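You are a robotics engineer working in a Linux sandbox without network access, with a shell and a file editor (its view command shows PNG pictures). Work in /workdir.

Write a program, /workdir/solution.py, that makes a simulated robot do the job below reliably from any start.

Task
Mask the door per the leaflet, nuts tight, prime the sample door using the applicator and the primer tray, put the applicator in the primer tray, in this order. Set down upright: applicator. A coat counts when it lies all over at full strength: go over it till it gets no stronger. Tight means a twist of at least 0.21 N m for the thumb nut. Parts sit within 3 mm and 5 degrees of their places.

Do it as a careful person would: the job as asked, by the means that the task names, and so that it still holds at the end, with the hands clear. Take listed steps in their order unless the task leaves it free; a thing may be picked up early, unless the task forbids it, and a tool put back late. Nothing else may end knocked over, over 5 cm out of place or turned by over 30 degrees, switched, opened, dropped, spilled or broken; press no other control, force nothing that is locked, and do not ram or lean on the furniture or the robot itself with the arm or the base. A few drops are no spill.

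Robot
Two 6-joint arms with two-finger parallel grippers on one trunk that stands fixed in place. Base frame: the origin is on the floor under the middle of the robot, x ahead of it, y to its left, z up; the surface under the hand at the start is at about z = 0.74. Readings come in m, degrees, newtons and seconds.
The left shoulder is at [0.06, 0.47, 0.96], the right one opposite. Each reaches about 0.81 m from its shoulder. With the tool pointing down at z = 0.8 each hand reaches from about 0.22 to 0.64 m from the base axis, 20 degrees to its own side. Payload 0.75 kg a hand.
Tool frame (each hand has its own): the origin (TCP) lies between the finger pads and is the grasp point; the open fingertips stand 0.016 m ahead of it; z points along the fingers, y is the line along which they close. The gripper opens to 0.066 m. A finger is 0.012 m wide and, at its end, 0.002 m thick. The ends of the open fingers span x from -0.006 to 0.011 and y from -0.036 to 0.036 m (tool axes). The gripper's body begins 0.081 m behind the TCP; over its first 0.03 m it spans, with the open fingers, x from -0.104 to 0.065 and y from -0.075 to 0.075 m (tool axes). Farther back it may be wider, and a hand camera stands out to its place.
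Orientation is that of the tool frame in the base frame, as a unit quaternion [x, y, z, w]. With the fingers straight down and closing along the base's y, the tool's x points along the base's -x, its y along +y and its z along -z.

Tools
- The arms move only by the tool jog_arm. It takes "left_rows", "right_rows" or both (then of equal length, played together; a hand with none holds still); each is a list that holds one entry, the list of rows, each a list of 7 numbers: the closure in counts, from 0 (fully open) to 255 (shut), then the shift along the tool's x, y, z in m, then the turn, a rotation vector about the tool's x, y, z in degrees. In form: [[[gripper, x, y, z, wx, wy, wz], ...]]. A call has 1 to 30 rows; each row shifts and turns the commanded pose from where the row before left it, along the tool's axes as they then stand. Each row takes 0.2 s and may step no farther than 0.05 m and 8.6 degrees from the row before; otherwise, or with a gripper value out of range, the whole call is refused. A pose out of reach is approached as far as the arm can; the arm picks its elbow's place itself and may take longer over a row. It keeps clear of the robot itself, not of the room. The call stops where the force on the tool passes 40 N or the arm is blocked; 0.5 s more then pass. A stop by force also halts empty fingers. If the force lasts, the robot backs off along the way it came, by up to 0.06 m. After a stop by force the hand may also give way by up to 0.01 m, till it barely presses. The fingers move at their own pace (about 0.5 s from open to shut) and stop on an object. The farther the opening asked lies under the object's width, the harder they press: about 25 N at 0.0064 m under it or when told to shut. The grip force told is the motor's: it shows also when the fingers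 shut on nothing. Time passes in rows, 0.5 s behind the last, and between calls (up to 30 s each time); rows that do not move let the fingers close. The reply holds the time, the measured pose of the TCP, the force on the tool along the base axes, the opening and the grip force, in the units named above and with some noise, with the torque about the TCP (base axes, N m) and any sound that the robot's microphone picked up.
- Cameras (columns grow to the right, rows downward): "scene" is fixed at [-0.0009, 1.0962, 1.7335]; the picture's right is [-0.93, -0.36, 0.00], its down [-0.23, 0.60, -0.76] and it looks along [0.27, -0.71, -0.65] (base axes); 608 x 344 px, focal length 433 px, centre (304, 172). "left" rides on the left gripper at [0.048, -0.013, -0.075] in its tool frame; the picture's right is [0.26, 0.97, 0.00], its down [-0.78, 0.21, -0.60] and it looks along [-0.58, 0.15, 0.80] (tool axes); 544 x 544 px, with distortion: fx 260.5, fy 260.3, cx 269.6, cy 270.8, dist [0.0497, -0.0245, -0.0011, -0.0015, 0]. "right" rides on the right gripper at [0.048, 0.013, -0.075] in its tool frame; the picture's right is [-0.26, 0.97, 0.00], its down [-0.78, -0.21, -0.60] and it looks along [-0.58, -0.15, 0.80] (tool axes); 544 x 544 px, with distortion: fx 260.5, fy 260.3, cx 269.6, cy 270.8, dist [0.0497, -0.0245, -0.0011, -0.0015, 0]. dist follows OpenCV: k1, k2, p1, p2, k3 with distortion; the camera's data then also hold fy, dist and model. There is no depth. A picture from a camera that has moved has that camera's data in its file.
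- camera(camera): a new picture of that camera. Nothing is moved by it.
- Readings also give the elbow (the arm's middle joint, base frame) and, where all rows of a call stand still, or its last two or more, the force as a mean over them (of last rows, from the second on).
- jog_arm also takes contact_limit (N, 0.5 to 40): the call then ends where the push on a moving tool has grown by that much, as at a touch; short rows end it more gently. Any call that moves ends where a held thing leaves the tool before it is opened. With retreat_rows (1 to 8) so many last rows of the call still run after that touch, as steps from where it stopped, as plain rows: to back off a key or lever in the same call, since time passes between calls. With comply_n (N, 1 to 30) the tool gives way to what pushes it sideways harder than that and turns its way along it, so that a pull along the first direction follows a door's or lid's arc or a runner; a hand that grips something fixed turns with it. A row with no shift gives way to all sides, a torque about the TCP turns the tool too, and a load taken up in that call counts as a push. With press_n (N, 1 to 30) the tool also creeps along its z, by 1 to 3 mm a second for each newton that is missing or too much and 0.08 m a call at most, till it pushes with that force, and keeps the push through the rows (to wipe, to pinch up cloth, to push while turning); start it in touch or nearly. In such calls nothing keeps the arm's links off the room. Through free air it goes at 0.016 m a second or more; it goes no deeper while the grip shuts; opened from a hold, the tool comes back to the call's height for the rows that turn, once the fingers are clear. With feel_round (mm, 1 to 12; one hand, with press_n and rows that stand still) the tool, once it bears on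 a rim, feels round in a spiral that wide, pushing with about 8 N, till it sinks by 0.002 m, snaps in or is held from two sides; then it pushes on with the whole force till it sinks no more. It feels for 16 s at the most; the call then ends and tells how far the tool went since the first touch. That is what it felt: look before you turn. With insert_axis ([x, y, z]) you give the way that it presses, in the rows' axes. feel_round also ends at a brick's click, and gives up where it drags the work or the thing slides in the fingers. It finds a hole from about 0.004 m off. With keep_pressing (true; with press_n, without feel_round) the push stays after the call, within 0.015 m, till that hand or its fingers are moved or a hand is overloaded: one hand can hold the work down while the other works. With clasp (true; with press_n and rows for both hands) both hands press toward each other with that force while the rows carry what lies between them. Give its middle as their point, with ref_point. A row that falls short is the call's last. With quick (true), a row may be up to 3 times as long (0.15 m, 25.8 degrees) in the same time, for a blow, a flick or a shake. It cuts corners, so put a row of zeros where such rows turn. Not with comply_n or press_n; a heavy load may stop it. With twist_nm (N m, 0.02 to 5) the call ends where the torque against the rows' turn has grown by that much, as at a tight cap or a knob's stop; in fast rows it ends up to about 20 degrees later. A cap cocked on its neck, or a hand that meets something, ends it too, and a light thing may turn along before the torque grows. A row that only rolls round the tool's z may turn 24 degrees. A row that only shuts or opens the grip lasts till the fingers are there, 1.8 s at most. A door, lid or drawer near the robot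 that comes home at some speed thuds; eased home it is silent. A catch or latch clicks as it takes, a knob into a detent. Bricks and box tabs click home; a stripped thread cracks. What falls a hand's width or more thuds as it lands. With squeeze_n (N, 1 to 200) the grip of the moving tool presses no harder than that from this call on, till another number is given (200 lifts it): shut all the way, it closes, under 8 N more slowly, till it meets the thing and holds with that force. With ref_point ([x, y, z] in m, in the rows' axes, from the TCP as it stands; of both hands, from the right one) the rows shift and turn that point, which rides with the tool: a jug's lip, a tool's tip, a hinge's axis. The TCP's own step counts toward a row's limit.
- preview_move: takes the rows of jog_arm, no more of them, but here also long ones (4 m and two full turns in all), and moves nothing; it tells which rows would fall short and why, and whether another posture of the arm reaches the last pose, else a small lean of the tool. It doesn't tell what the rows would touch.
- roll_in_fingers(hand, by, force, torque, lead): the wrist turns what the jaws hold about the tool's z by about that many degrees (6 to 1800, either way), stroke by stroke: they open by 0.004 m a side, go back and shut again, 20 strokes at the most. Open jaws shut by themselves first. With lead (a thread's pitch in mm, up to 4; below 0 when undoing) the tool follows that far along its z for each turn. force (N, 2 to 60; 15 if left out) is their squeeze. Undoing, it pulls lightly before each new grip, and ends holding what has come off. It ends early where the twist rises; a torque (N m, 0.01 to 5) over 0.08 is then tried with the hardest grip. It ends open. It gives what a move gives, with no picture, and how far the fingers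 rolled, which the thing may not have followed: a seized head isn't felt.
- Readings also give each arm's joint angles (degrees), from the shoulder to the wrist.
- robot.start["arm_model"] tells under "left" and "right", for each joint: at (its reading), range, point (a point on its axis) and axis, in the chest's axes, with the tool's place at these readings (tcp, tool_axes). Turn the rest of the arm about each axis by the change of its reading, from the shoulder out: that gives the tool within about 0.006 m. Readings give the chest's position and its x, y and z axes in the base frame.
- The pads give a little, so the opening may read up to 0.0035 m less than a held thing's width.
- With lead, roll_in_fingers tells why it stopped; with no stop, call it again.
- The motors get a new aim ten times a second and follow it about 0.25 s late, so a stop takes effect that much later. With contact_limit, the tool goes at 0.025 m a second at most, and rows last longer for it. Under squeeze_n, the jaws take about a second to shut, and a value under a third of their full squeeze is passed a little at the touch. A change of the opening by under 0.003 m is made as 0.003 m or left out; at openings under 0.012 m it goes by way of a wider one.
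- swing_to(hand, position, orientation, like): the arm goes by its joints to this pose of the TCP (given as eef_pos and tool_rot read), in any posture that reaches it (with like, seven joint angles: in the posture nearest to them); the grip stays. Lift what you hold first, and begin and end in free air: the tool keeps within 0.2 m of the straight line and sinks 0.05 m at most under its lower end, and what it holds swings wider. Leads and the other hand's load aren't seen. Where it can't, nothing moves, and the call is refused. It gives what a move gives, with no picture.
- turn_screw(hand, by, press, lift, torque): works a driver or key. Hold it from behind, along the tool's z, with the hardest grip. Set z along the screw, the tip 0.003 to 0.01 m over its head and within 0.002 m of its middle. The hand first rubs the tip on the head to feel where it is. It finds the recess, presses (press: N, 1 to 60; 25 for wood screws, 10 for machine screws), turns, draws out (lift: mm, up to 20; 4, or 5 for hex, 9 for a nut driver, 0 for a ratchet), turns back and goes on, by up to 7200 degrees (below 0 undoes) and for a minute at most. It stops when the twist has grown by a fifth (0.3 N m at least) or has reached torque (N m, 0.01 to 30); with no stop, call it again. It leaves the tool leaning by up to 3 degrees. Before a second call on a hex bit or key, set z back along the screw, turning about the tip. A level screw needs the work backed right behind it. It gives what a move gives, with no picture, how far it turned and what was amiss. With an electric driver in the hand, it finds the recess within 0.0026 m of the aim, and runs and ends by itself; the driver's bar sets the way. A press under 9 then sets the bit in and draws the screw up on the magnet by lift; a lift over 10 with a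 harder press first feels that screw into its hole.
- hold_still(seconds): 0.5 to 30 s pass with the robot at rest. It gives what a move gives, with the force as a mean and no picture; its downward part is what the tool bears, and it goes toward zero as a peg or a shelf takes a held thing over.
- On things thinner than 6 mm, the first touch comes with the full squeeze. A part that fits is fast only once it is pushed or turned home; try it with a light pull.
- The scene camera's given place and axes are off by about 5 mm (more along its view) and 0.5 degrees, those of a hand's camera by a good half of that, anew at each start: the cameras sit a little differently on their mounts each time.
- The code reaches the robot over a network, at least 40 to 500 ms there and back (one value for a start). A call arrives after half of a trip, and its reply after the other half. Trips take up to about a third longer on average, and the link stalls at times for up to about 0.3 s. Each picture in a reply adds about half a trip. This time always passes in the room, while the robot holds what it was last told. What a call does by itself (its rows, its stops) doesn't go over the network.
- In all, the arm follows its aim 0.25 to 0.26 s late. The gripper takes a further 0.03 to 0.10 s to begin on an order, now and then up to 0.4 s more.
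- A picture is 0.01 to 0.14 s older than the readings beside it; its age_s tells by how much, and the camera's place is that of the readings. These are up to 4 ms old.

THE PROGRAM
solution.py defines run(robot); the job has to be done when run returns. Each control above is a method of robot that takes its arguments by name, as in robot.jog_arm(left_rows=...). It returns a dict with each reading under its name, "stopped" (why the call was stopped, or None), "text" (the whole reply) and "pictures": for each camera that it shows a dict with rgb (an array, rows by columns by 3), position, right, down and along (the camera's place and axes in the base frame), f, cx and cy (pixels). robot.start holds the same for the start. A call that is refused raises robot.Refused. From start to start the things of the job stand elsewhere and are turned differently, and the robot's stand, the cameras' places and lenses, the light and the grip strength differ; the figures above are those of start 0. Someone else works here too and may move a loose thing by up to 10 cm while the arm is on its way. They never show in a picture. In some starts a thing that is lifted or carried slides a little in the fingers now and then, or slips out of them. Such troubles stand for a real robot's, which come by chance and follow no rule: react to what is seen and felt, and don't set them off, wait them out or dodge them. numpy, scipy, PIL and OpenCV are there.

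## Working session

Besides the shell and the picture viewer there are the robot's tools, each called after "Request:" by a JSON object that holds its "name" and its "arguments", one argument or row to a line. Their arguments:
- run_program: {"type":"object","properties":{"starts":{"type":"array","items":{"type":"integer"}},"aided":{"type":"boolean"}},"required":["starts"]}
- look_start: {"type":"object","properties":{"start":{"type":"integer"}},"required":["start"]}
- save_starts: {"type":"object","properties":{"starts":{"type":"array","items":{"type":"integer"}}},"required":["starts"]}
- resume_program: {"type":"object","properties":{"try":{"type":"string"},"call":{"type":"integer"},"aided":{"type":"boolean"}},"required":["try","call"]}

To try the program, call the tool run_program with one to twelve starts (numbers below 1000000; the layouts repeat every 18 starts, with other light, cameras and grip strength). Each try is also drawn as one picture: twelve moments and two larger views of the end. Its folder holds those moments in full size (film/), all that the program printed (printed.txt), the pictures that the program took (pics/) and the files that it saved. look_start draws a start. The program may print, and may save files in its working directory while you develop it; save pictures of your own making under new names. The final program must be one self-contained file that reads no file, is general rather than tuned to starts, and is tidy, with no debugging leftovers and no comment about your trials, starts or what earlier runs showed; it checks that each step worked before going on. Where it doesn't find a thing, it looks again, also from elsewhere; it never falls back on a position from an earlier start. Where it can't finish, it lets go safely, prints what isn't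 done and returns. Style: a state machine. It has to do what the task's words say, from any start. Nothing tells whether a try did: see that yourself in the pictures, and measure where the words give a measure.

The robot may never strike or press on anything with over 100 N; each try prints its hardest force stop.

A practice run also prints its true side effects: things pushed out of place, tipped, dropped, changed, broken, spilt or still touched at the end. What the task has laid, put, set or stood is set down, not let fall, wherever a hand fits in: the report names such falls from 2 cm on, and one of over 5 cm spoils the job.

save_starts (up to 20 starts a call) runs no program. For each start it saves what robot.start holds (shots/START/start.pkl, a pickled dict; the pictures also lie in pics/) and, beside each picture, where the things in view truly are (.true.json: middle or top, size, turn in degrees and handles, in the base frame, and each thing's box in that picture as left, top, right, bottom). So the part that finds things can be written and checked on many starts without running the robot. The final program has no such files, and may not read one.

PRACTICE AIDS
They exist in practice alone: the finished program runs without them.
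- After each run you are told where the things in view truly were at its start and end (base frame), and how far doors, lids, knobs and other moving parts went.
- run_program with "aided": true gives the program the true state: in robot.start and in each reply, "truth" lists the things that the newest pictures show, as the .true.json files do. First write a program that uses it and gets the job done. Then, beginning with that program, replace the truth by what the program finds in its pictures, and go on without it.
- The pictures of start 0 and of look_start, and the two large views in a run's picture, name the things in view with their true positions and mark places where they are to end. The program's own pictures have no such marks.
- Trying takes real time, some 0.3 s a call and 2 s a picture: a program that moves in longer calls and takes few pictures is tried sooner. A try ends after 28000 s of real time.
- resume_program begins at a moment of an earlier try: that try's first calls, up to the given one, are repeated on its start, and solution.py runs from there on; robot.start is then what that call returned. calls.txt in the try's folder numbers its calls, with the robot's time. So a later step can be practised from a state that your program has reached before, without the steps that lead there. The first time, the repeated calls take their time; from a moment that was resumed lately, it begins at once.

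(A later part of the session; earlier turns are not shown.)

```bash
cd /workdir; cat src/a_geo.py src/b_shapes.py src/c_eye.py
```

```text
"""Masks the sample door, tightens the thumb nuts, primes the panel and puts the applicator in the tray.

Lengths are in metres, angles in radians. The work frame has its origin on the table under the middle of
the door, x away from the robot, y to its left and z up.
"""
import contextlib
import copy
import enum
import functools
import itertools

import cv2
import numpy as np
from scipy.optimize import least_squares
from scipy.spatial.transform import Rotation

DEG = np.pi / 180
UP = np.array([0.0, 0.0, 1.0])


class Trouble(Exception):
    """A step did not work out."""


class Stopped(Trouble):
    """A move was cut short."""


# ---------------------------------------------------------------- geometry

def rot_x(a):
    c, s = np.cos(a), np.sin(a)
    return np.array([[1, 0, 0], [0, c, -s], [0, s, c]])


def rot_y(a):
    c, s = np.cos(a), np.sin(a)
    return np.array([[c, 0, s], [0, 1, 0], [-s, 0, c]])


def rot_z(a):
    c, s = np.cos(a), np.sin(a)
    return np.array([[c, -s, 0], [s, c, 0], [0, 0, 1]])


def frame(rot=np.eye(3), at=(0, 0, 0)):
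    pose = np.eye(4)
    pose[:3, :3], pose[:3, 3] = rot, at
    return pose


def inverse(pose):
    return frame(pose[:3, :3].T, -pose[:3, :3].T @ pose[:3, 3])


def apply(pose, points):
    return np.asarray(points) @ pose[:3, :3].T + pose[:3, 3]


def turn_of(vector):
    return cv2.Rodrigues(np.asarray(vector, float))[0]


def vector_of(rot):
    return Rotation.from_matrix(rot).as_rotvec()


def nudged(pose, change):
    """The pose shifted by change[:3] and turned by change[3:] about its own origin, in the outer axes."""
    return frame(turn_of(change[3:]) @ pose[:3, :3], pose[:3, 3] + change[:3])


def change_of(start, end):
    return np.r_[end[:3, 3] - start[:3, 3], vector_of(end[:3, :3] @ start[:3, :3].T)]


def shifted(pose, by):
    return frame(pose[:3, :3], pose[:3, 3] + by)


def line(start, end, step):
    """Poses along a straight move, a step apart."""
    change = change_of(start, end)
    count = 1 + int(max(np.linalg.norm(change[:3]), 0.15 * np.linalg.norm(change[3:])) / step)
    return [nudged(start, change * k / count) for k in range(1, count + 1)]


def spiral(radii, depths, turns):
    """Shifts that wind round the upright, eight to a turn, from the first radius and depth to the last."""
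    part = np.linspace(0, 1, round(8 * turns))
    radius, angle = np.interp(part, (0, 1), radii), 2 * np.pi * turns * part
    return np.c_[radius * np.cos(angle), radius * np.sin(angle), -np.interp(part, (0, 1), depths)]


def yaw_of(pose):
    return np.arctan2(pose[1, 0], pose[0, 0])


def unit(vector):
    return vector / np.linalg.norm(vector, axis=-1, keepdims=True)


def pointing(heading, lean=0.0, bank=0.0):
    """Tool axes: fingers down, leaning toward the heading, with the camera on the side they come from."""
    return rot_z(heading) @ rot_y(-lean) @ rot_x(bank) @ np.diag([-1.0, 1.0, -1.0])


# ---------------------------------------------------------------- kinematics, from the shoulder

UPPER_ARM, FOREARM, HAND_LENGTH = np.array([0.0595, 0.0, 0.3]), 0.3, 0.1998
UPPER_LENGTH, UPPER_BEND = np.linalg.norm(UPPER_ARM), np.arctan2(UPPER_ARM[0], UPPER_ARM[2])
JOINT_LOW = np.array([-120, -95, 28, -160, 14, -165]) * DEG
JOINT_HIGH = np.array([120, 66, 160, 160, 120, 165]) * DEG


def linkage(q):
    """The tool's pose, and a point on and the direction of each joint's axis."""
    r0 = rot_z(q[0])
    r1 = r0 @ rot_y(q[1])
    r2 = r1 @ rot_y(q[2])
    r3 = r2 @ rot_z(q[3])
    r4 = r3 @ rot_y(q[4])
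    elbow = r1 @ UPPER_ARM
    wrist = elbow + FOREARM * r2[:, 2]
    points = np.array([np.zeros(3), np.zeros(3), elbow, wrist, wrist, wrist])
    axes = np.array([UP, r0[:, 1], r0[:, 1], r2[:, 2], r3[:, 1], r4[:, 2]])
    return frame(r4 @ rot_z(q[5]), wrist + HAND_LENGTH * r4[:, 2]), points, axes


def forward(q):
    return linkage(q)[0]


def jacobian(q):
    tool, points, axes = linkage(q)
    return np.vstack([np.cross(axes, tool[:3, 3] - points).T, axes.T])


def backward(tool):
    """The joint angles for a pose of the tool, elbow up; None where it is too far."""
    wrist = tool[:3, 3] - HAND_LENGTH * tool[:3, 2]
    span = np.linalg.norm(wrist)
    if not 0.05 < span < UPPER_LENGTH + FOREARM:
        return None
    lift = np.arccos((UPPER_LENGTH ** 2 + span ** 2 - FOREARM ** 2) / (2 * UPPER_LENGTH * span))
    bend = np.arccos((span ** 2 - UPPER_LENGTH ** 2 - FOREARM ** 2) / (2 * UPPER_LENGTH * FOREARM))
    q0 = np.arctan2(wrist[1], wrist[0])
    q1 = np.arctan2(np.hypot(wrist[0], wrist[1]), wrist[2]) - lift - UPPER_BEND
    q2 = bend + UPPER_BEND
    m = (rot_z(q0) @ rot_y(q1 + q2)).T @ tool[:3, :3]
    return np.array([q0, q1, q2, np.arctan2(m[1, 2], m[0, 2]), np.arccos(np.clip(m[2, 2], -1, 1)),
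                     np.arctan2(m[2, 1], -m[2, 0])])


def gravity_load(q):
    """Roughly the torque of the arm's own weight at each joint."""
    tool, points, axes = linkage(q)
    centres = np.array([points[2] / 2, (points[2] + points[3]) / 2, points[3] + 0.08 * tool[:3, 2]])
    carried = np.array([[7.8, 6.9, 7.8]] * 2 + [[0, 6.9, 7.8]] + [[0, 0, 7.8]] * 3)
    lever = carried @ centres - carried.sum(1)[:, None] * points
    return lever[:, 0] * axes[:, 1] - lever[:, 1] * axes[:, 0]
from a_geo import *


# ---------------------------------------------------------------- shapes

def rectangle(length, width, x=0.0, y=0.0):
    return np.array([(-1, -1), (1, -1), (1, 1), (-1, 1)]) * (length / 2, width / 2) + (x, y)


def rounded(length, width, radius):
    turns = (np.arange(4)[:, None] + [0, 0.5, 1] + 2) * np.pi / 2
    arcs = radius * np.stack([np.cos(turns), np.sin(turns)], -1)
    return (rectangle(length - 2 * radius, width - 2 * radius)[:, None] + arcs).reshape(-1, 2)


def circle(diameter, x=0.0, y=0.0, corners=20):
    a = np.arange(corners) * 2 * np.pi / corners
    return np.c_[np.cos(a), np.sin(a)] * diameter / 2 + (x, y)


def edge(start, end, outward, face_a, face_b):
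    """Samples along an edge: place, direction, the side away from the colour, and its two faces' normals."""
    count = max(1, int(np.linalg.norm(end - start) / 0.003))
    places = start + np.outer((np.arange(count) + 0.5) / count, end - start)
    return np.array([(p, unit(end - start), outward, face_a, face_b) for p in places])


def sides(polygon):
    """Each side of a polygon as its ends and its outward normal; a clockwise polygon is a hole."""
    ends = np.c_[polygon, np.zeros(len(polygon))]
    return [(a, b, unit(np.cross(b - a, UP))) for a, b in zip(ends, np.roll(ends, -1, 0))]


def prism_edges(polygon, low, high, upright=True, rounding=0.0):
    """Samples along the edges of an upright prism whose top edges may be rounded."""
    walls = sides(polygon)
    slopes = np.array([(0, 0, 22.5), (22.5, 45, 67.5), (67.5, 90, 90)] if rounding else [(0, 45, 90)]) * DEG
    found = []
    for (a, b, out), (_, _, before) in zip(walls, walls[-1:] + walls[:-1]):
        for angles in slopes:
            below, normal, above = np.outer(np.cos(angles), out) + np.outer(np.sin(angles), UP)
            rise = high * UP + rounding * (normal - out - UP)
            found.append(edge(a + rise, b + rise, normal, below, above))
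        found.append(edge(a + low * UP, b + low * UP, out - UP, out, -UP))
        if upright:
            found.append(edge(a + low * UP, a + (high - rounding) * UP, out + before, out, before))
    return np.concatenate(found)


def flat_edges(polygon, height):
    return np.concatenate([edge(a + height * UP, b + height * UP, out, UP, -UP) for a, b, out in sides(polygon)])


class Shape:
    """A thing of one colour made of upright prisms, each given as polygon, foot and top.

    Holes go through the first prism. Marks are further borders of the colour, lines are steps within it.
    """

    def __init__(self, colour, prisms, holes=(), marks=(), edges=None, lines=None, roundings=(0, 0)):
        self.colour, self.prisms, self.lines = colour, prisms, lines
        outer = [prism_edges(*prism, rounding=rounding) for prism, rounding in zip(prisms, roundings)]
        self.solids = [e[:, 0] for e in outer]
        self.edges = np.concatenate(outer) if edges is None else edges
        self.holes = np.array([(x, y, prisms[0][2] - PLATE) for x, y in holes] or [(0, 0, 0)])
        self.marks = [*marks, *(prism_edges(circle(0.009, x, y, 10)[::-1], *prisms[0][1:], False) for x, y in holes)]
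        self.face = flat_edges(prisms[0][0], prisms[0][2])[:, 0]
        self.points = np.concatenate([s[::max(1, len(s) // 120)] for s in self.solids])
        self.boxes = [(np.r_[p.min(0), low], np.r_[p.max(0), high]) for p, low, high in prisms]


DOOR_TOP, PANEL_TOP, PLATE = 0.030, 0.024, 0.003
PANEL = np.array([0.090, 0.150])
POST_X, PIN_Y, PIN_TOP, STUD_TOP = 0.108, 0.100, 0.0465, 0.050
DOOR = Shape('wood', [(rectangle(0.180, 0.240), 0.012, DOOR_TOP)],
             edges=flat_edges(rectangle(0.179, 0.239), DOOR_TOP),
             lines=flat_edges(rectangle(*PANEL + 0.0005)[::-1], DOOR_TOP))
END_SHIELD = Shape('blue', [(rectangle(0.244, 0.050), 0.0015, PLATE), (rectangle(0.054, 0.013), PLATE, 0.021)],
                   [(x, 0) for x in (-POST_X, POST_X)])
HOLE_Y, HANDLE_Y = 0.0245, -0.0205
SIDE_SHIELD = Shape('orange', [(rectangle(0.250, 0.077), 0.0045, 2 * PLATE),
                               (rectangle(0.058, 0.014, 0, HANDLE_Y), 2 * PLATE, 0.022)],
                    [(x, HOLE_Y) for x in (-PIN_Y, 0, PIN_Y)])
NUT = Shape('black', [(circle(0.0277), 0.0175, 0.028), (circle(0.0175), 0.0, 0.0175)],
            marks=[flat_edges(circle(0.0085, corners=12), 0.028)])
PAD = np.array([0.060, 0.040])
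APPLICATOR = Shape('green', [(rounded(*PAD, 0.002), 0.010, 0.016), (rounded(0.044, 0.022, 0.004), 0.016, 0.058)],
                   roundings=(0.002, 0.004))
PRIMER, PRIMER_TOP = np.array([0.103, 0.093]), 0.010
TRAY = Shape('black', [(rounded(0.110, 0.100, 0.007), 0.002, 0.018)],
             marks=[prism_edges(rectangle(*PRIMER)[::-1], PRIMER_TOP - 0.0015, 0.018, False)])
from b_shapes import *


# ---------------------------------------------------------------- seeing

def camera_pose(picture):
    u, _, vt = np.linalg.svd(np.c_[picture['right'], picture['down'], picture['along']])
    return frame(u @ vt, picture['position'])


def chroma(rgb):
    """Log ratios of red and of blue to green, and the brightness."""
    level = np.log(cv2.GaussianBlur(rgb.astype(np.float32), (0, 0), 0.8) + 8)
    return level[..., 0] - level[..., 1], level[..., 2] - level[..., 1], np.exp(level.mean(2)) - 8


def colour_cast(rgb):
    """The chroma and the brightness of the greys in a picture."""
    red, blue, light = chroma(rgb)
    grey = (light > 62) & (light < 227) & (np.hypot(red, blue) < 0.25)
    greys = np.c_[red[grey], blue[grey], light[grey]]
    cast = np.median(greys, 0)
    for _ in range(3):
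        cast = np.median(greys[np.linalg.norm(greys[:, :2] - cast[:2], axis=1) < 0.1], 0)
    return cast


def sample(image, pixels, outside=0, mode=cv2.INTER_LINEAR):
    pixels = pixels.astype(np.float32)
    return cv2.remap(image, pixels[..., 0], pixels[..., 1], mode, borderValue=outside)


def grown(mask, size):
    return cv2.dilate(mask.astype(np.uint8), np.ones((size, size), np.uint8)) > 0


class View:
    """A picture freed of lens distortion and colour cast, with its camera's pose in the work frame."""

    def __init__(self, picture, pose, cast):
        self.pose = pose
        self.focal = np.array([picture['f'], picture.get('fy', picture['f'])])
        self.centre = np.array([picture['cx'], picture['cy']])
        matrix = np.array([[self.focal[0], 0, self.centre[0]], [0, self.focal[1], self.centre[1]], [0, 0, 1]])
        self.size = picture['rgb'].shape[:2]
        maps = cv2.initUndistortRectifyMap(matrix, np.array(picture.get('dist', np.zeros(5)), float), None,
                                           matrix, self.size[::-1], cv2.CV_32FC1)
        self.rgb = cv2.remap(picture['rgb'], *maps, cv2.INTER_CUBIC)
        self.blind = grown(cv2.remap(np.ones(self.size, np.uint8), *maps, cv2.INTER_NEAREST) == 0, 7)
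        balanced = self.rgb * np.float32(np.exp([-cast[0], 0, -cast[1]]))
        r, g, b = cv2.split(balanced)
        self.contrast = {'wood': 0.6 * r + 0.4 * g, 'blue': b - r, 'orange': r - b, 'green': g - (r + b) / 2,
                         'black': -balanced.max(2)}
        red, blue, light = chroma(self.rgb)
        red, blue, warm = red - cast[0], blue - cast[1], red - blue - cast[0] + cast[1]
        wood = (warm > 0.16) & (warm < 0.7) & (blue < -0.1) & (red > -0.03) & (light > 70)
        if wood.any():
            wood &= light > 0.66 * np.percentile(light[wood], 70)
        plain = np.hypot(red, blue) < 0.3
        value = cv2.GaussianBlur(balanced, (0, 0), 0.8).max(2)
        lit = np.float32(value > 0.65 * cast[2]) + 0.01
        around = cv2.blur(value * lit, (121, 121)) / cv2.blur(lit, (121, 121))
        gleaming = (red > 0.24) & (blue < -0.1) & (light > 170) | (blue < -0.25) & (self.rgb[..., 0] > 240)
        self.masks = {'wood': wood,
                      'black': plain & (value < np.maximum(0.78 * around, 0.45 * cast[2])),
                      'orange': (blue < -0.25) & (warm > 0.62) & (red > 0.2) & (light > 35) | gleaming,
                      'blue': (warm < -0.24) & (blue > 0.14) & (light > 45),
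                      'green': (red + blue < -0.36) & (red < -0.2) & (light > 30),
                      'pale': plain & (light > 0.8 * cast[2])}
        self.dark = grown(~grown(~plain | (light > 58), 7), 9)

    def past(self, solids):
        """This view, taking what these bodies cover as unseen."""
        view = copy.copy(self)
        view.blind = self.blind | grown(self.cover(solids), 9)
        return view

    def hidden(self, colour):
        """Where a thing of this colour could be without showing."""
        return self.blind if colour in ('black', 'pale') else self.blind & ~self.masks[colour] | self.dark

    def project(self, points):
        """Pixels and depths of points."""
        seen = (points - self.pose[:3, 3]) @ self.pose[:3, :3]
        return seen[..., :2] / np.maximum(seen[..., 2:], 1e-4) * self.focal + self.centre, seen[..., 2]

    def cover(self, solids):
        """The mask of convex bodies, each given by points on its edges."""
        mask = np.zeros(self.size, np.uint8)
        for solid in solids:
            pixels, depth = self.project(solid)
            pixels = pixels[(depth > 0.004) & (np.abs(pixels).max(1) < 20000)]
            if len(pixels) > 2:
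                cv2.fillConvexPoly(mask, cv2.convexHull(np.round(pixels * 8).astype(np.int32)), 1, shift=3)
        return mask > 0

    def outline(self, edges, pose):
        """Of these edge samples, those on the outline: their places, pixels and outward normals."""
        eye = apply(inverse(pose), self.pose[:3, 3]) - edges[:, 0]
        edges = edges[(eye * edges[:, 3]).sum(1) * (eye * edges[:, 4]).sum(1) < 0]
        pixels, depth = self.project(apply(pose, edges[:, 0]))
        along, outward = (self.project(apply(pose, edges[:, 0] + 1e-4 * edges[:, k]))[0] - pixels for k in (1, 2))
        normals = unit(along[:, ::-1] * (1, -1) + 1e-12)
        normals *= np.sign((normals * outward).sum(1))[:, None]
        inside = (depth > 0.02) & (pixels > 4).all(1) & (pixels < np.array(self.size[::-1]) - 5).all(1)
        return edges[inside, 0], pixels[inside], normals[inside]

    def match(self, shape, pose, reach):
        """Pairs samples of the shape's outline with the nearest edges of its colour.

        Gives the places on the shape, the pixels found, the normals, and how many samples should show.
        """
        def across(pixels, steps):
            return pixels[:, None] + np.asarray(steps, float)[:, None] * normals[:, None]

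        places, pixels, normals = self.outline(shape.edges, pose)
        if len(places) and len(shape.solids) > 1:
            body = self.cover([apply(pose, s) for s in shape.solids]).astype(np.float32)
            clear = sample(body, across(pixels, [2.5]))[:, 0] < 0.5
            places, pixels, normals = places[clear], pixels[clear], normals[clear]
        extras = [self.outline(mark, pose) for mark in shape.marks] if reach <= 4 else []
        searched = len(places) + sum(len(e[0]) for e in extras)
        if shape.lines is not None and reach <= 4:
            extras.append(self.outline(shape.lines, pose))
        places, pixels, normals = (np.concatenate(x) for x in zip((places, pixels, normals), *extras))
        if not len(places):
            return places, pixels, normals, 0
        hidden, colour = (m.astype(np.float32) for m in (self.hidden(shape.colour), self.masks[shape.colour]))
        due = (sample(hidden, across(pixels, [-3, 0, 3]), 1).max(1) < 0.01).sum()
        steps = np.arange(-reach - 2, reach + 3.0)
        inside = sample(colour, across(pixels, steps)) > 0.5
        contrast = self.contrast[shape.colour]
        ends = inside[:, :-3] & inside[:, 1:-2] & ~inside[:, 2:-1] & ~inside[:, 3:]
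        if shape.colour == 'black':  # it may gleam and its shadow is as dark, so only sharp edges tell
            value = 20 - sample(contrast, across(pixels, steps))
            rise = value[:, 3:] / value[:, :-3]
            ends = (rise > 1.2) & (rise == cv2.dilate(rise, np.ones((1, 5), np.uint8)))
        distance = np.where(ends, steps[1:-2] + 0.5, 1e3)
        distance = distance[np.arange(len(places)), np.abs(distance).argmin(1)]
        distance[searched:] = np.where(inside[searched:, reach - 1], 0, 1e3)
        good = distance < 1e3
        pixels = pixels + (good * distance)[:, None] * normals
        good &= sample(hidden, across(pixels, [-3, 0, 3]), 1).max(1) < 0.01
        steps = np.arange(-4, 4.01, 0.25)
        profile = sum(sample(contrast, across(pixels + k * normals[:, ::-1] * (1, -1), steps), mode=cv2.INTER_CUBIC)
                      for k in (-0.8, 0, 0.8)) / 3
        slope = profile[:, :-4] - profile[:, 4:]
        good &= slope.max(1) > 6
        slope = np.maximum(slope - 0.5 * slope.max(1, keepdims=True), 0)
        pixels = pixels + (slope @ steps[2:-2] / (slope.sum(1) + 1e-9))[:, None] * normals
        return places[good], pixels[good], normals[good], due


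class Fit:
    """The pose at which a shape's outline lies on the edges of its colour in some views.

    The spread tells how far the guess may be off, along and about the given axes.
    """

    def __init__(self, shape, guess, views, spread, reaches=(16, 8, 4, 3), axes=np.eye(3)):
        self.pose, self.count, self.share = guess, 0, 0.0
        scaled = np.kron(np.eye(2), axes) / spread
        prior = scaled @ scaled.T
        for reach in np.repeat(reaches, 2):
            matches = [view.match(shape, self.pose, reach) for view in views]
            if sum(len(m[0]) for m in matches) < 8:
                return
            scale = max(0.5, reach / 6)
            for _ in range(4):
                misses, slopes = (np.concatenate(x) for x in zip(*map(self.misfit, views, matches)))
                weighted = slopes.T / (scale ** 2 + misses ** 2)
                self.information = weighted @ slopes
                pull = weighted @ misses + prior @ change_of(guess, self.pose)
                self.pose = nudged(self.pose, -np.linalg.solve(self.information + prior, pull))
        self.count = int((np.abs(misses) < 1.2).sum())
        self.share = self.count / max(1, sum(m[3] for m in matches))

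    def misfit(self, view, match):
        places, found, normals, _ = match
        points = apply(self.pose, places)
        pixels, depth = view.project(points)
        pull = np.c_[normals * view.focal, -((pixels - view.centre) * normals).sum(1)] / depth[:, None]
        pull = pull @ view.pose[:3, :3].T
        return ((pixels - found) * normals).sum(1), np.c_[pull, np.cross(points - self.pose[:3, 3], pull)]


def evidence(views, colour, height, low, high, cell):
    """A map of a level plane: up to 1 where the views show the colour, down to -1 where they show another."""
    grid = np.stack(np.meshgrid(*(np.arange(a, b, cell) for a, b in zip(low, high)), [height], indexing='ij'), -1)
    votes, voters = np.zeros((2,) + grid.shape[:2], np.float32)
    for view in views:
        pixels, depth = view.project(grid[:, :, 0])
        seen = (depth > 0.03) & (sample(view.hidden(colour).astype(np.float32), pixels, 1) < 0.5)
        votes += seen * (2 * sample(view.masks[colour].astype(np.float32), pixels) - 1)
        voters += seen
    return votes / np.maximum(voters, 1)


def best_places(views, colour, polygon, height, low, high, yaws, count, cell=0.003):
    """Where on a level plane the colour best fills the polygon and ends at its rim: scores and poses."""
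    chart = evidence(views, colour, height, low, high, cell)
    half = int(np.linalg.norm(polygon, axis=1).max() / cell) + 5
    scores = []
    for yaw in yaws:
        inner = np.zeros((2 * half + 1,) * 2, np.uint8)
        corners = polygon @ rot_z(yaw)[:2, :2].T / cell + half
        cv2.fillConvexPoly(inner, np.round(corners[:, ::-1] * 8).astype(np.int32), 1, shift=3)
        rim = grown(inner, 7) & ~grown(inner, 3)
        pattern = 0.65 * inner / inner.sum() - 0.35 * rim / rim.sum()
        scores.append(cv2.filter2D(chart, -1, pattern.astype(np.float32), borderType=cv2.BORDER_CONSTANT))
    best, turn = np.max(scores, 0), np.argmax(scores, 0)
    found = []
    for _ in range(count):
        i, j = np.unravel_index(best.argmax(), best.shape)
        found.append((best[i, j], frame(rot_z(yaws[turn[i, j]]), (low[0] + i * cell, low[1] + j * cell, 0))))
        cv2.circle(best, (int(j), int(i)), int(0.7 * np.ptp(polygon, axis=0).min() / cell), -1.0, -1)
    return found
```

```bash
cd /workdir; cat src/d_arm.py
```

```text
from c_eye import *


# ---------------------------------------------------------------- one arm

OPEN_WIDTH = 0.066
CAMERA_PLACE = np.array([0.0482, -0.0128, -0.0746])  # in the left tool's frame; the right one is its mirror image


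def lofted(sections, spacing):
    """Points on the skin of a body along the tool's z, given by sections (z, x0, x1, y0, y1)."""
    sections = np.array(sections)
    points = []
    for near, far in zip(sections, sections[1:]):
        for z, x0, x1, y0, y1 in np.linspace(near, far, 2 + int(abs(far[0] - near[0]) / spacing)):
            xs, ys = (np.linspace(a, b, 2 + int((b - a) / spacing)) for a, b in ((x0, x1), (y0, y1)))
            points += [(x, y, z) for x in xs for y in ys if x in (x0, x1) or y in (y0, y1) or z == sections[0, 0]]
    return np.unique(np.round(points, 5), axis=0)


FINGER = lofted([(0.016, -0.003, 0.009, 0.0, 0.003), (-0.036, -0.014, 0.018, 0.002, 0.028)], 0.006)
KNUCKLE = lofted([(-0.036, -0.014, 0.018, 0.002, 0.028), (-0.050, -0.017, 0.031, 0.003, 0.031),
                  (-0.081, -0.021, 0.026, 0.004, 0.035)], 0.012)
BODY = np.concatenate([lofted([(near, *span), (far, *span)], 0.018) for near, far, *span in (
    (-0.081, -0.105, -0.024, 0.024, -0.075, 0.075), (-0.081, -0.150, -0.104, -0.030, -0.026, 0.026),
    (-0.070, -0.105, 0.030, 0.065, -0.030, 0.030), (-0.105, -0.230, -0.030, 0.030, -0.030, 0.030))])


def finger_solids(width):
    return [(part + (0, width / 2, 0)) * (1, side, 1) for part in (FINGER, KNUCKLE) for side in (1, -1)]


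@functools.lru_cache(None)
def hand_points(width):
    """Points on the hand, each with the room that it wants besides as a fourth number."""
    parts = zip(finger_solids(width) + [BODY], (0, 0, 0.003, 0.003, 0.007))
    return np.concatenate([np.c_[points, np.full(len(points), room)] for points, room in parts])


def closure_for(width):
    return int(np.clip(round(255 * (1 - width / OPEN_WIDTH)), 0, 255))


class Arm:
    """An arm with its hand camera: corrects its readings by a calibration and leads its joints past friction."""

    # Joint zeros, shoulder place and tilt, camera mount, sag of the joints under load.
    USUAL = np.r_[np.zeros(17), np.array([0, -0.02, -0.09, -0.19, -0.09, 0]) * DEG]
    SPREAD = np.r_[np.array([3, 1.5, 1, 3, 2, 2.5]) * DEG, 0.03, 0.03, 0.005, [0.5 * DEG] * 2,
                   [0.004] * 3, [0.25 * DEG] * 3, np.array([1e-3, 0.03, 0.08, 0.15, 0.1, 1e-3]) * DEG]
    GIVE = np.array([0.45, 0.41, 0.23, 2.0, 0.62, 0.0]) * DEG  # of the joints' drives, per newton metre

    def __init__(self, robot, name, base):
        self.robot, self.name = robot, name
        self.side = 1 if name == 'left' else -1
        self.shoulder = np.array(robot.start['arm_model'][name]['point'][1])
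        self.base = base
        self.errors = self.USUAL.copy()
        self.sightings = []
        self.closure = self.closure_sent = 0
        self.parked = False
        self.load = self.grasp = self.hold = None
        self.note(robot.start)
        picture = robot.start['pictures'][name]
        tool, camera = self.root @ forward(self.read), camera_pose(picture)
        self.mount = frame(tool[:3, :3].T @ camera[:3, :3], CAMERA_PLACE * (1, self.side, 1))
        self.camera_offset = (camera - tool @ self.mount)[:3, 3]  # between the pictures' data and the readings
        self.cast = colour_cast(picture['rgb'])
        self.aim = self.read.copy()

    def note(self, reply):
        """Takes in the readings of a reply, merging the joint angles and the pose for their digits."""
        self.reply = reply
        self.root = frame(np.array(reply['chest axes']).T, reply['chest position']) @ frame(at=self.shoulder)
        q = np.delete(reply[f'{self.name}_joint angles'], 2) * DEG * np.where([1, 0, 0, 1, 0, 1], -self.side, 1)
        tool = frame(Rotation.from_quat(reply[f'{self.name}_tool_rot']).as_matrix(), reply[f'{self.name}_eef_pos'])
        weight = np.repeat([10.0, 0.9], 3)
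        slopes = jacobian(q) * weight[:, None]
        miss = change_of(forward(q), inverse(self.root) @ tool) * weight
        self.read = q + np.linalg.solve(slopes.T @ slopes + np.eye(6), slopes.T @ miss)
        self.width = reply[f'{self.name}_width']

    # -- calibration

    def true_joints(self, read, errors):
        return read + errors[:6] + errors[17:] * gravity_load(read)

    def true_root(self, errors):
        return nudged(self.base @ self.root, np.r_[errors[6:11], 0])

    def tool_at(self, read, errors=None):
        errors = self.errors if errors is None else errors
        return self.true_root(errors) @ forward(self.true_joints(read, errors))

    def camera_at(self, read, errors=None):
        errors = self.errors if errors is None else errors
        return self.tool_at(read, errors) @ nudged(self.mount, errors[11:17])

    @property
    def tool(self):
        return self.tool_at(self.read)

    def solve(self, tool, leeway=0.0):
        """The readings at which the tool truly has this pose; None where the arm cannot get there."""
        q = backward(inverse(self.true_root(self.errors)) @ tool)
        if q is None:
            return None
        read = 2 * q - self.true_joints(q, self.errors)
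        return read if (read > JOINT_LOW - leeway).all() and (read < JOINT_HIGH + leeway).all() else None

    def bearing(self, point):
        """The heading from the shoulder to a point."""
        x, y, _ = point - self.true_root(self.errors)[:3, 3]
        return np.arctan2(y, x)

    def nearest(self, tool, leeway):
        """The readings for this pose, drawn in toward the shoulder as far as need be."""
        inward = -rot_z(self.bearing(tool[:3, 3]))[:, 0]
        reads = (self.solve(shifted(tool, pull * inward), leeway) for pull in 0.001 * np.arange(11) ** 2)
        return next((read for read in reads if read is not None), None)

    def calibrate(self):
        """Fits the errors of the arm and its camera to all its sightings of the door."""
        def misses(scaled):
            errors = self.USUAL + scaled * self.SPREAD
            return np.concatenate([scaled] + [weight @ change_of(np.eye(4), self.camera_at(read, errors) @ door)
                                              for read, door, weight in self.sightings])

        result = least_squares(misses, (self.errors - self.USUAL) / self.SPREAD, loss='soft_l1', f_scale=2, max_nfev=15)
        self.errors = self.USUAL + result.x * self.SPREAD

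    def sight(self, view, fit):
        doubt = 4 * np.linalg.inv(fit.information + np.eye(6)) + np.diag(np.repeat([2e-4, 8e-4], 3) ** 2)
        self.sightings.append((view.read, inverse(view.pose) @ fit.pose, np.linalg.cholesky(np.linalg.inv(doubt)).T))
        self.calibrate()

    def look(self):
        picture = self.robot.camera(camera=self.name)['pictures'][self.name]
        read = backward(inverse(self.root) @ shifted(camera_pose(picture), -self.camera_offset) @ inverse(self.mount))
        view = View(picture, self.camera_at(read), self.cast)
        view.read = read
        return view.past([apply(self.tool_at(read), s) for s in finger_solids(self.width)])

    # -- motion

    def slack(self, q):
        """How far the command lies from each joint when its friction bears nothing."""
        load = gravity_load(q)
        return np.array([0, 0.17 - 0.185 * load[1], -0.15, -load[3], -0.11 - 0.5 * load[4], 0]) * DEG

    def breakaway(self, q, way):
        """How much farther it must lie for the joint to move this way."""
        load = gravity_load(q)[1]
        rising, falling = [0.16, 0.35 + 0.066 * load, 0.38, 0.18, 0.25, 0.08], [0.17, 0.3 + 0.15 * load, 0.42, 0.18, 0.26, 0.08]
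        return way * np.where(way > 0, rising, falling) * DEG

    def felt_aim(self):
        """Where the command stands, judged from the motors' force."""
        _, points, axes = linkage(self.read)
        force = self.reply.get(f'{self.name}_mean force', self.reply[f'{self.name}_contact_force'])
        strain = np.cross(axes, points[3] - points) @ force + axes @ self.reply[f'{self.name}_ft_torque']
        return self.read + self.slack(self.read) - strain * self.GIVE

    def send(self, aims):
        """Plays commanded joint angles as rows, after the fingers have gone to their closure."""
        rows, last = [[self.closure] + [0.0] * 6] * (self.closure != self.closure_sent), forward(self.aim)
        for aim in aims:
            step = inverse(last) @ forward(aim)
            turn = vector_of(step[:3, :3])
            parts = 1 + int(max(np.linalg.norm(step[:3, 3]) / 0.049, np.linalg.norm(turn) / (8.5 * DEG)))
            for k in range(parts):
                shift = turn_of(-turn * k / parts) @ step[:3, 3] / parts
                rows.append([self.closure, *np.round(np.r_[shift, turn / parts / DEG], 7).tolist()])
            last = forward(aim)
        self.aim, self.closure_sent, self.parked = np.array(aims[-1]), self.closure, False
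        for k in range(0, len(rows), 30):
            self.note(self.robot.jog_arm(**{f'{self.name}_rows': [rows[k:k + 30]]}))
            if self.reply['stopped']:
                self.aim = self.felt_aim()
                raise Stopped(f'the {self.name} arm was stopped: {self.reply["stopped"]}')

    def led(self, path):
        """The commands that take the joints through these readings."""
        aims, far, way = [], self.read, np.zeros(6)
        for q in path:
            way = np.where(np.abs(q - far) > 0.06 * DEG, np.sign(q - far), way)
            far = np.where((q - far) * way > 0, q, far)
            aims.append(q + self.slack(q) + self.breakaway(q, way))
        return aims

    def play(self, path, rest=True, free=True):
        """Moves through joint readings, one a row; at rest no joint is left creeping.

        Only in free air does the motors' force tell where the command stands.
        """
        if free:
            self.aim = self.felt_aim()
        aims = self.led(path)
        if rest:
            aims += [aims[-1]] * 2 + [path[-1] + self.slack(path[-1])] * 4
        self.send(aims)

    def swing(self, stops, pace=1.0, rest=True):
        """Goes by the joints from stop to stop, easing into each."""
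        path = []
        for start, end in zip([self.read, *stops], stops):
            places = [forward(q)[:3, 3] for q in np.linspace(start, end, 9)]
            length = np.linalg.norm(np.diff(places, axis=0), axis=1).sum()
            count = 2 + int(max(length / 0.028, np.abs(end - start).max() / (5 * DEG)) / pace)
            path += list(start + np.outer(1 - np.cos(np.arange(1, count + 1) * np.pi / count), end - start) / 2)
        self.play(path, rest)

    def trace(self, poses, **options):
        """Moves the tool through these poses, one a row."""
        path = [self.nearest(pose, 6 * DEG) for pose in poses]
        if any(q is None for q in path):
            raise Trouble(f'the {self.name} arm does not reach')
        self.play(path, **options)

    def glide(self, end, step=0.006, **options):
        self.trace(line(self.tool, end, step), **options)

    def settle(self, goal, tolerance, point=np.zeros(3), swivel=0.03, tries=6):
        """Corrects with as few joints as will do, till a point that rides with the tool is at its place.

        An error of heading counts as a shift at the swivel's distance.
        """
        weight = np.array([1, 1, 0.5, 0.035, 0.035, swivel])
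        for _ in range(tries):
            tool = self.tool
            miss = change_of(tool @ frame(at=point), goal @ frame(at=point)) * weight
            if np.linalg.norm(miss) < tolerance:
                return True
            slopes = np.array([change_of(tool @ frame(at=point), self.tool_at(self.read + 1e-4 * e) @ frame(at=point))
                               for e in np.eye(6)]).T * 1e4 * weight[:, None]
            options = []
            for used in itertools.product((0, 1), (0, 1) if abs(miss[2]) > 0.0015 else (0,), *[(0, 1)] * 4):
                step = np.linalg.lstsq(slopes * used, miss, rcond=1e-6)[0] * used
                options.append((np.sum((slopes @ step - miss) ** 2) + sum(used) * 0.00025 ** 2, step))
            self.play([self.read + min(options, key=lambda option: option[0])[1]])
        return False

    def grip(self, width):
        self.closure = closure_for(width)
        self.send([self.aim] * 2)
```

```bash
cd /workdir; cat src/e_bench.py
```

```text
from d_arm import *


# ---------------------------------------------------------------- things and the room between them

class Grasp:
    """A way to hold a thing: the tool's pose in the thing's frame, and the thing's width there."""

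    def __init__(self, kind, heading, lean, span, drawback):
        axes = pointing(heading, lean)
        self.tool = frame(axes, kind.grip - axes @ kind.pad)
        self.heading, self.lean, self.span = heading, lean, span
        self.opening = min(OPEN_WIDTH, span + 0.022)
        self.cost = drawback + 0.5 * (lean / (45 * DEG)) ** 2


class Kind:
    """A sort of thing. The pad point of the fingers goes to its grip point; it looks the same after a period."""

    def __init__(self, name, count, shape, period, grip=None, pad=None, ways=()):
        self.name, self.count, self.shape, self.period = name, count, shape, period
        self.grip, self.pad = np.array(grip), np.array(pad)
        self.grasps = sorted((Grasp(self, heading * DEG, lean * DEG, span, drawback) for heading, span, drawback in ways
                              for lean in range(-42, 57, 7)), key=lambda grasp: grasp.cost)

    def alike(self, pose, period=None):
        """This pose turned about its upright by each number of periods."""
        return [pose @ frame(rot_z(turn)) for turn in np.arange(0, 359 * DEG, period or self.period or 20 * DEG)]


END = Kind('end shield', 2, END_SHIELD, 180 * DEG, (0, 0, 0.013), (0.003, 0, 0.012), [(0, 0.013, 0)])
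SIDE = Kind('side shield', 2, SIDE_SHIELD, 360 * DEG, (0, HANDLE_Y, 0.015), (0.003, 0, 0.012),
            [(0, 0.014, 0), (180, 0.014, 0)])
THUMB_NUT = Kind('thumb nut', 2, NUT, 0, (0, 0, 0.0228), (0.002, 0, 0.008), [(0, 0.0277, 0)])
PAD_TOOL = Kind('applicator', 1, APPLICATOR, 180 * DEG, (0, 0, 0.040), (0.003, 0, 0.004),
                [(0, 0.022, 0), (90, 0.044, 0.3)])
PRIMER_TRAY = Kind('primer tray', 1, TRAY, 180 * DEG)
KINDS = (SIDE, END, PAD_TOOL, PRIMER_TRAY, THUMB_NUT)


class Thing:
    def __init__(self, kind, pose):
        self.kind, self.pose = kind, pose
        self.mounted = self.wet = False

    def solids(self):
        return [apply(self.pose, solid) for solid in self.kind.shape.solids]

    def boxes(self):
        return [(self.pose, low, high) for low, high in self.kind.shape.boxes]


class Space:
    """The room over the table that some boxes leave; each box is a pose with a low and a high corner."""

    def __init__(self, boxes):
        self.boxes = boxes
        self.axes = np.array([pose[:3, :3] for pose, _, _ in boxes])
        self.middles = np.array([apply(pose, np.add(low, high) / 2) for pose, low, high in boxes])
        self.halves = np.array([np.subtract(high, low) / 2 for _, low, high in boxes])
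        self.extents = np.einsum('bij,bj->bi', np.abs(self.axes), self.halves) + 0.04

    def clearance(self, pose, points, table=True):
        """The least gap, up to 0.03, that these points leave beyond the room they want."""
        room, points = points[:, 3], apply(pose, points[:, :3])
        gap = min(0.03, (points[:, 2] - room).min()) if table else 0.03
        near = ((self.middles + self.extents > points.min(0)) & (self.middles - self.extents < points.max(0))).all(1)
        for axes, middle, half in zip(self.axes[near], self.middles[near], self.halves[near]):
            beyond = np.abs((points - middle) @ axes) - half
            distance = np.linalg.norm(np.maximum(beyond, 0), axis=1) + np.minimum(beyond.max(1), 0)
            gap = min(gap, (distance - room).min())
        return gap


def fixed_boxes(base):
    """The jig with its door and posts, and the robot's own stand."""
    boxes = [(np.eye(4), (-0.120, -0.125, 0), (0.120, 0.125, 0.012)),
             (np.eye(4), (-0.098, -0.125, 0), (0.098, 0.125, DOOR_TOP)),
             (base, (-0.3, -0.6, 0.5), (0.19, 0.6, 0.82))]
    for x, y in itertools.product((-POST_X, POST_X), (-PIN_Y, 0, PIN_Y)):
        boxes += [(frame(at=(x, y, 0)), (-0.009, -0.009, 0), (0.009, 0.009, DOOR_TOP)),
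                  (frame(at=(x, y, 0)), (-0.004, -0.004, 0), (0.004, 0.004, STUD_TOP))]
    return boxes


# ---------------------------------------------------------------- finding

TABLE_LOW, TABLE_HIGH = np.array([-0.23, -0.58]), np.array([0.40, 0.68])


def filled(shape, pose, views):
    """The share of a shape's visible area that has its colour."""
    right = total = 0
    for view in views:
        area = ~grown(~view.cover([apply(pose, s) for s in shape.solids]), 3) & ~view.hidden(shape.colour)
        if shape.colour == 'black':
            area &= ~view.cover([apply(pose, shape.face)])
        right, total = right + (area & view.masks[shape.colour]).sum(), total + area.sum()
    return (right + 20) / (total + 20)


def refit(kind, guess, views, reaches=(16, 8, 4, 3)):
    """The fit of a thing that rests near this pose, or None if the views do not show it there."""
    fit = Fit(kind.shape, guess, views, [0.02, 0.02, 0.001, 0.005, 0.005, 0.2 if kind.period else 1e-4], reaches)
    fit.fill = filled(kind.shape, fit.pose, views)
    return fit if fit.count >= 12 and fit.share > 0.35 and fit.fill > 0.65 else None


def clearest(views, point, count):
    """The nearest views that show this point."""
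    def shows(view):
        pixel, depth = view.project(point)
        return depth > 0.05 and sample(view.blind.astype(np.float32), pixel[None, None], 1)[0, 0] < 0.5

    return sorted(filter(shows, views), key=lambda view: np.linalg.norm(view.pose[:3, 3] - point))[:count]


def locate(kind, views, others, low=TABLE_LOW, high=TABLE_HIGH, floor=0.0):
    """Fits of the things of a kind that the views show standing on a floor, apart from the others; best first."""
    colour, (polygon, _, level) = kind.shape.colour, kind.shape.prisms[0]
    if kind is PRIMER_TRAY:
        colour, polygon, level = 'pale', rectangle(0.096, 0.086), PRIMER_TOP
    yaws = np.arange(0, 180, 4) * DEG if kind.period else [0.0]
    fits, middle = [], np.array([[0, 0, level - 0.001, 0]])
    for score, guess in best_places(views, colour, polygon, floor + level, low, high, yaws, 5 if kind.period else 16):
        guess = shifted(guess, floor * UP)
        near = clearest(views, apply(guess, level * UP), 5)
        if score > 0.25 and near and others.clearance(guess, middle, False) > 0:
            turns = np.arange(0, max(kind.period, 1) - 0.1, np.pi / 2 if kind is PRIMER_TRAY else np.pi)
            tried = [refit(kind, guess @ frame(rot_z(turn)), near) for turn in turns]
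            fit = max(filter(None, tried), key=lambda fit: fit.count, default=None)
            if fit and others.clearance(fit.pose, middle, False) > 0 and np.linalg.norm((fit.pose - guess)[:3, 3]) < 0.025:
                fits.append(fit)
                others = Space(others.boxes + Thing(kind, fit.pose).boxes())
    return sorted(fits, key=lambda fit: -fit.share * fit.fill)


def leaflet_boxes(views):
    """The leaflet leans back from the pale strip at its foot."""
    _, foot = best_places(views, 'pale', rectangle(0.012, 0.42), 0.006, (0.15, -0.42), (0.36, 0.42),
                          np.arange(-20, 21, 2) * DEG, 1)[0]
    return [(foot @ frame(rot_y(27 * DEG)), (-0.012, -0.23, 0), (0.1, 0.23, 0.31))]


# ---------------------------------------------------------------- planning

REGRASP_COST = 2.8
CRUISE_HEIGHT = 0.068  # clears any loose thing, wherever it may have been moved


def effort(read):
    """Grows as joints come near their limits."""
    if read is None:
        return np.inf
    margin = np.minimum(read - JOINT_LOW, JOINT_HIGH - read) / DEG
    return (np.exp(-margin / 12) + 2 * np.exp(-margin / 4)).sum()


def backed_off(tool):
    return shifted(tool, 0.02 * UP - 0.045 * tool[:3, 2])


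def strain_at(arm, tool):
    """How awkward it is to work with the tool at this pose; infinite where the arm cannot."""
    cost = effort(arm.solve(tool)) if tool[2, 2] < -0.3 else np.inf
    return cost if cost < np.inf and arm.solve(shifted(tool, 0.03 * UP)) is not None else np.inf


def tightness(tool, opening, space):
    """How cramped the open hand is on its way to this pose; infinite where it would touch something."""
    hand, back = hand_points(opening), backed_off(tool)
    gap = space.clearance(tool, hand)
    if gap > 0.001:
        gap = min(gap, space.clearance((tool + back) / 2, hand), space.clearance(back, hand))
    return np.exp(-gap / 0.003) if gap > 0.001 else np.inf


def cheapest(options, surcharge):
    """Of options that begin with their cost, the one that costs least with its surcharge; None if none will do."""
    best = (np.inf,)
    for option in sorted(options, key=lambda option: option[0]):
        if option[0] >= best[0]:
            break
        total = option[0] + surcharge(*option[1:])
        if total < best[0]:
            best = (total, *option[1:])
    return best if best[0] < np.inf else None


class Station:
    """Where a thing is to be worked with: choices, each a list of its poses that all have to be within reach."""

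    def __init__(self, choices, space):
        self.choices, self.space = choices, space
        self.known = {}

    def best(self, arm, grasp):
        """The cost and the poses of the choice that is easiest with this arm and grasp."""
        if (arm, grasp) not in self.known:
            options = [(max(strain_at(arm, pose @ grasp.tool) for pose in poses), poses) for poses in self.choices]
            self.known[arm, grasp] = cheapest(options, lambda poses: max(
                tightness(pose @ grasp.tool, grasp.opening, self.space) for pose in poses)) or (np.inf, None)
        return self.known[arm, grasp]


def best_leg(arms, kind, stations, later=()):
    """Cost, arm and grasp that serve these stations best without letting go, and the later ones if they can."""
    best = np.inf, None, None
    for grasp, arm in itertools.product(kind.grasps, arms):
        cost = grasp.cost
        for station, most in [(s, np.inf) for s in stations] + [(s, REGRASP_COST) for s in later]:
            if cost < best[0]:
                cost += min(most, station.best(arm, grasp)[0])
        if cost < best[0]:
            best = cost, arm, grasp
    return best


def sighted(arm, axes, target, distance):
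    """The tool's pose with these axes at which its camera sees the target past the fingers."""
    return frame(axes, target - axes @ (arm.mount[:3, 3] + distance * np.array([-0.28, 0, 0.96])))


def viewpoint(arm, space, target, distance, lean=10 * DEG, swerve=0.0):
    """A free pose for a look at the target, as near as can be to this lean and this swerve from the arm's line."""
    options = []
    for more, turn in itertools.product(np.arange(-20, 46, 10) * DEG, np.arange(-80, 81, 20) * DEG):
        tool = sighted(arm, pointing(arm.bearing(target) + swerve + turn, lean + more), target, distance)
        options.append((effort(arm.solve(tool)) + more ** 2 + 0.5 * turn ** 2, tool))
    best = cheapest(options, lambda tool: 0 if space.clearance(tool, hand_points(OPEN_WIDTH)) > 0.025 else np.inf)


def route(arm, goal, space, points):
    """The lowest way to a pose on which these points of the tool and its load stay clear, as joint readings."""
    start, end = arm.tool, arm.nearest(goal, 4 * DEG)
    if end is None:
        raise Trouble(f'the {arm.name} arm does not reach')
    wanted = min(0.02, space.clearance(start, points) - 0.002, space.clearance(goal, points) - 0.002)
    hang = max(tool[2, 3] - apply(tool, points[:, :3])[:, 2].min() for tool in (start, goal))
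    for height in np.arange(CRUISE_HEIGHT + hang, 0.42, 0.02):
        vias = [arm.nearest(shifted(tool, (height - tool[2, 3]) * UP), 4 * DEG) for tool in (start, goal) if tool[2, 3] < height]
        if any(via is None for via in vias):
            continue
        stops = [arm.read, *vias, end]
        path = np.concatenate([np.linspace(a, b, 3 + int(np.abs(b - a).max() / (2.5 * DEG)))
                               for a, b in zip(stops, stops[1:])])
        if all(space.clearance(arm.tool_at(read), points) >= wanted for read in path):
            return stops[1:]
    raise Trouble(f'there is no free way for the {arm.name} arm')
```

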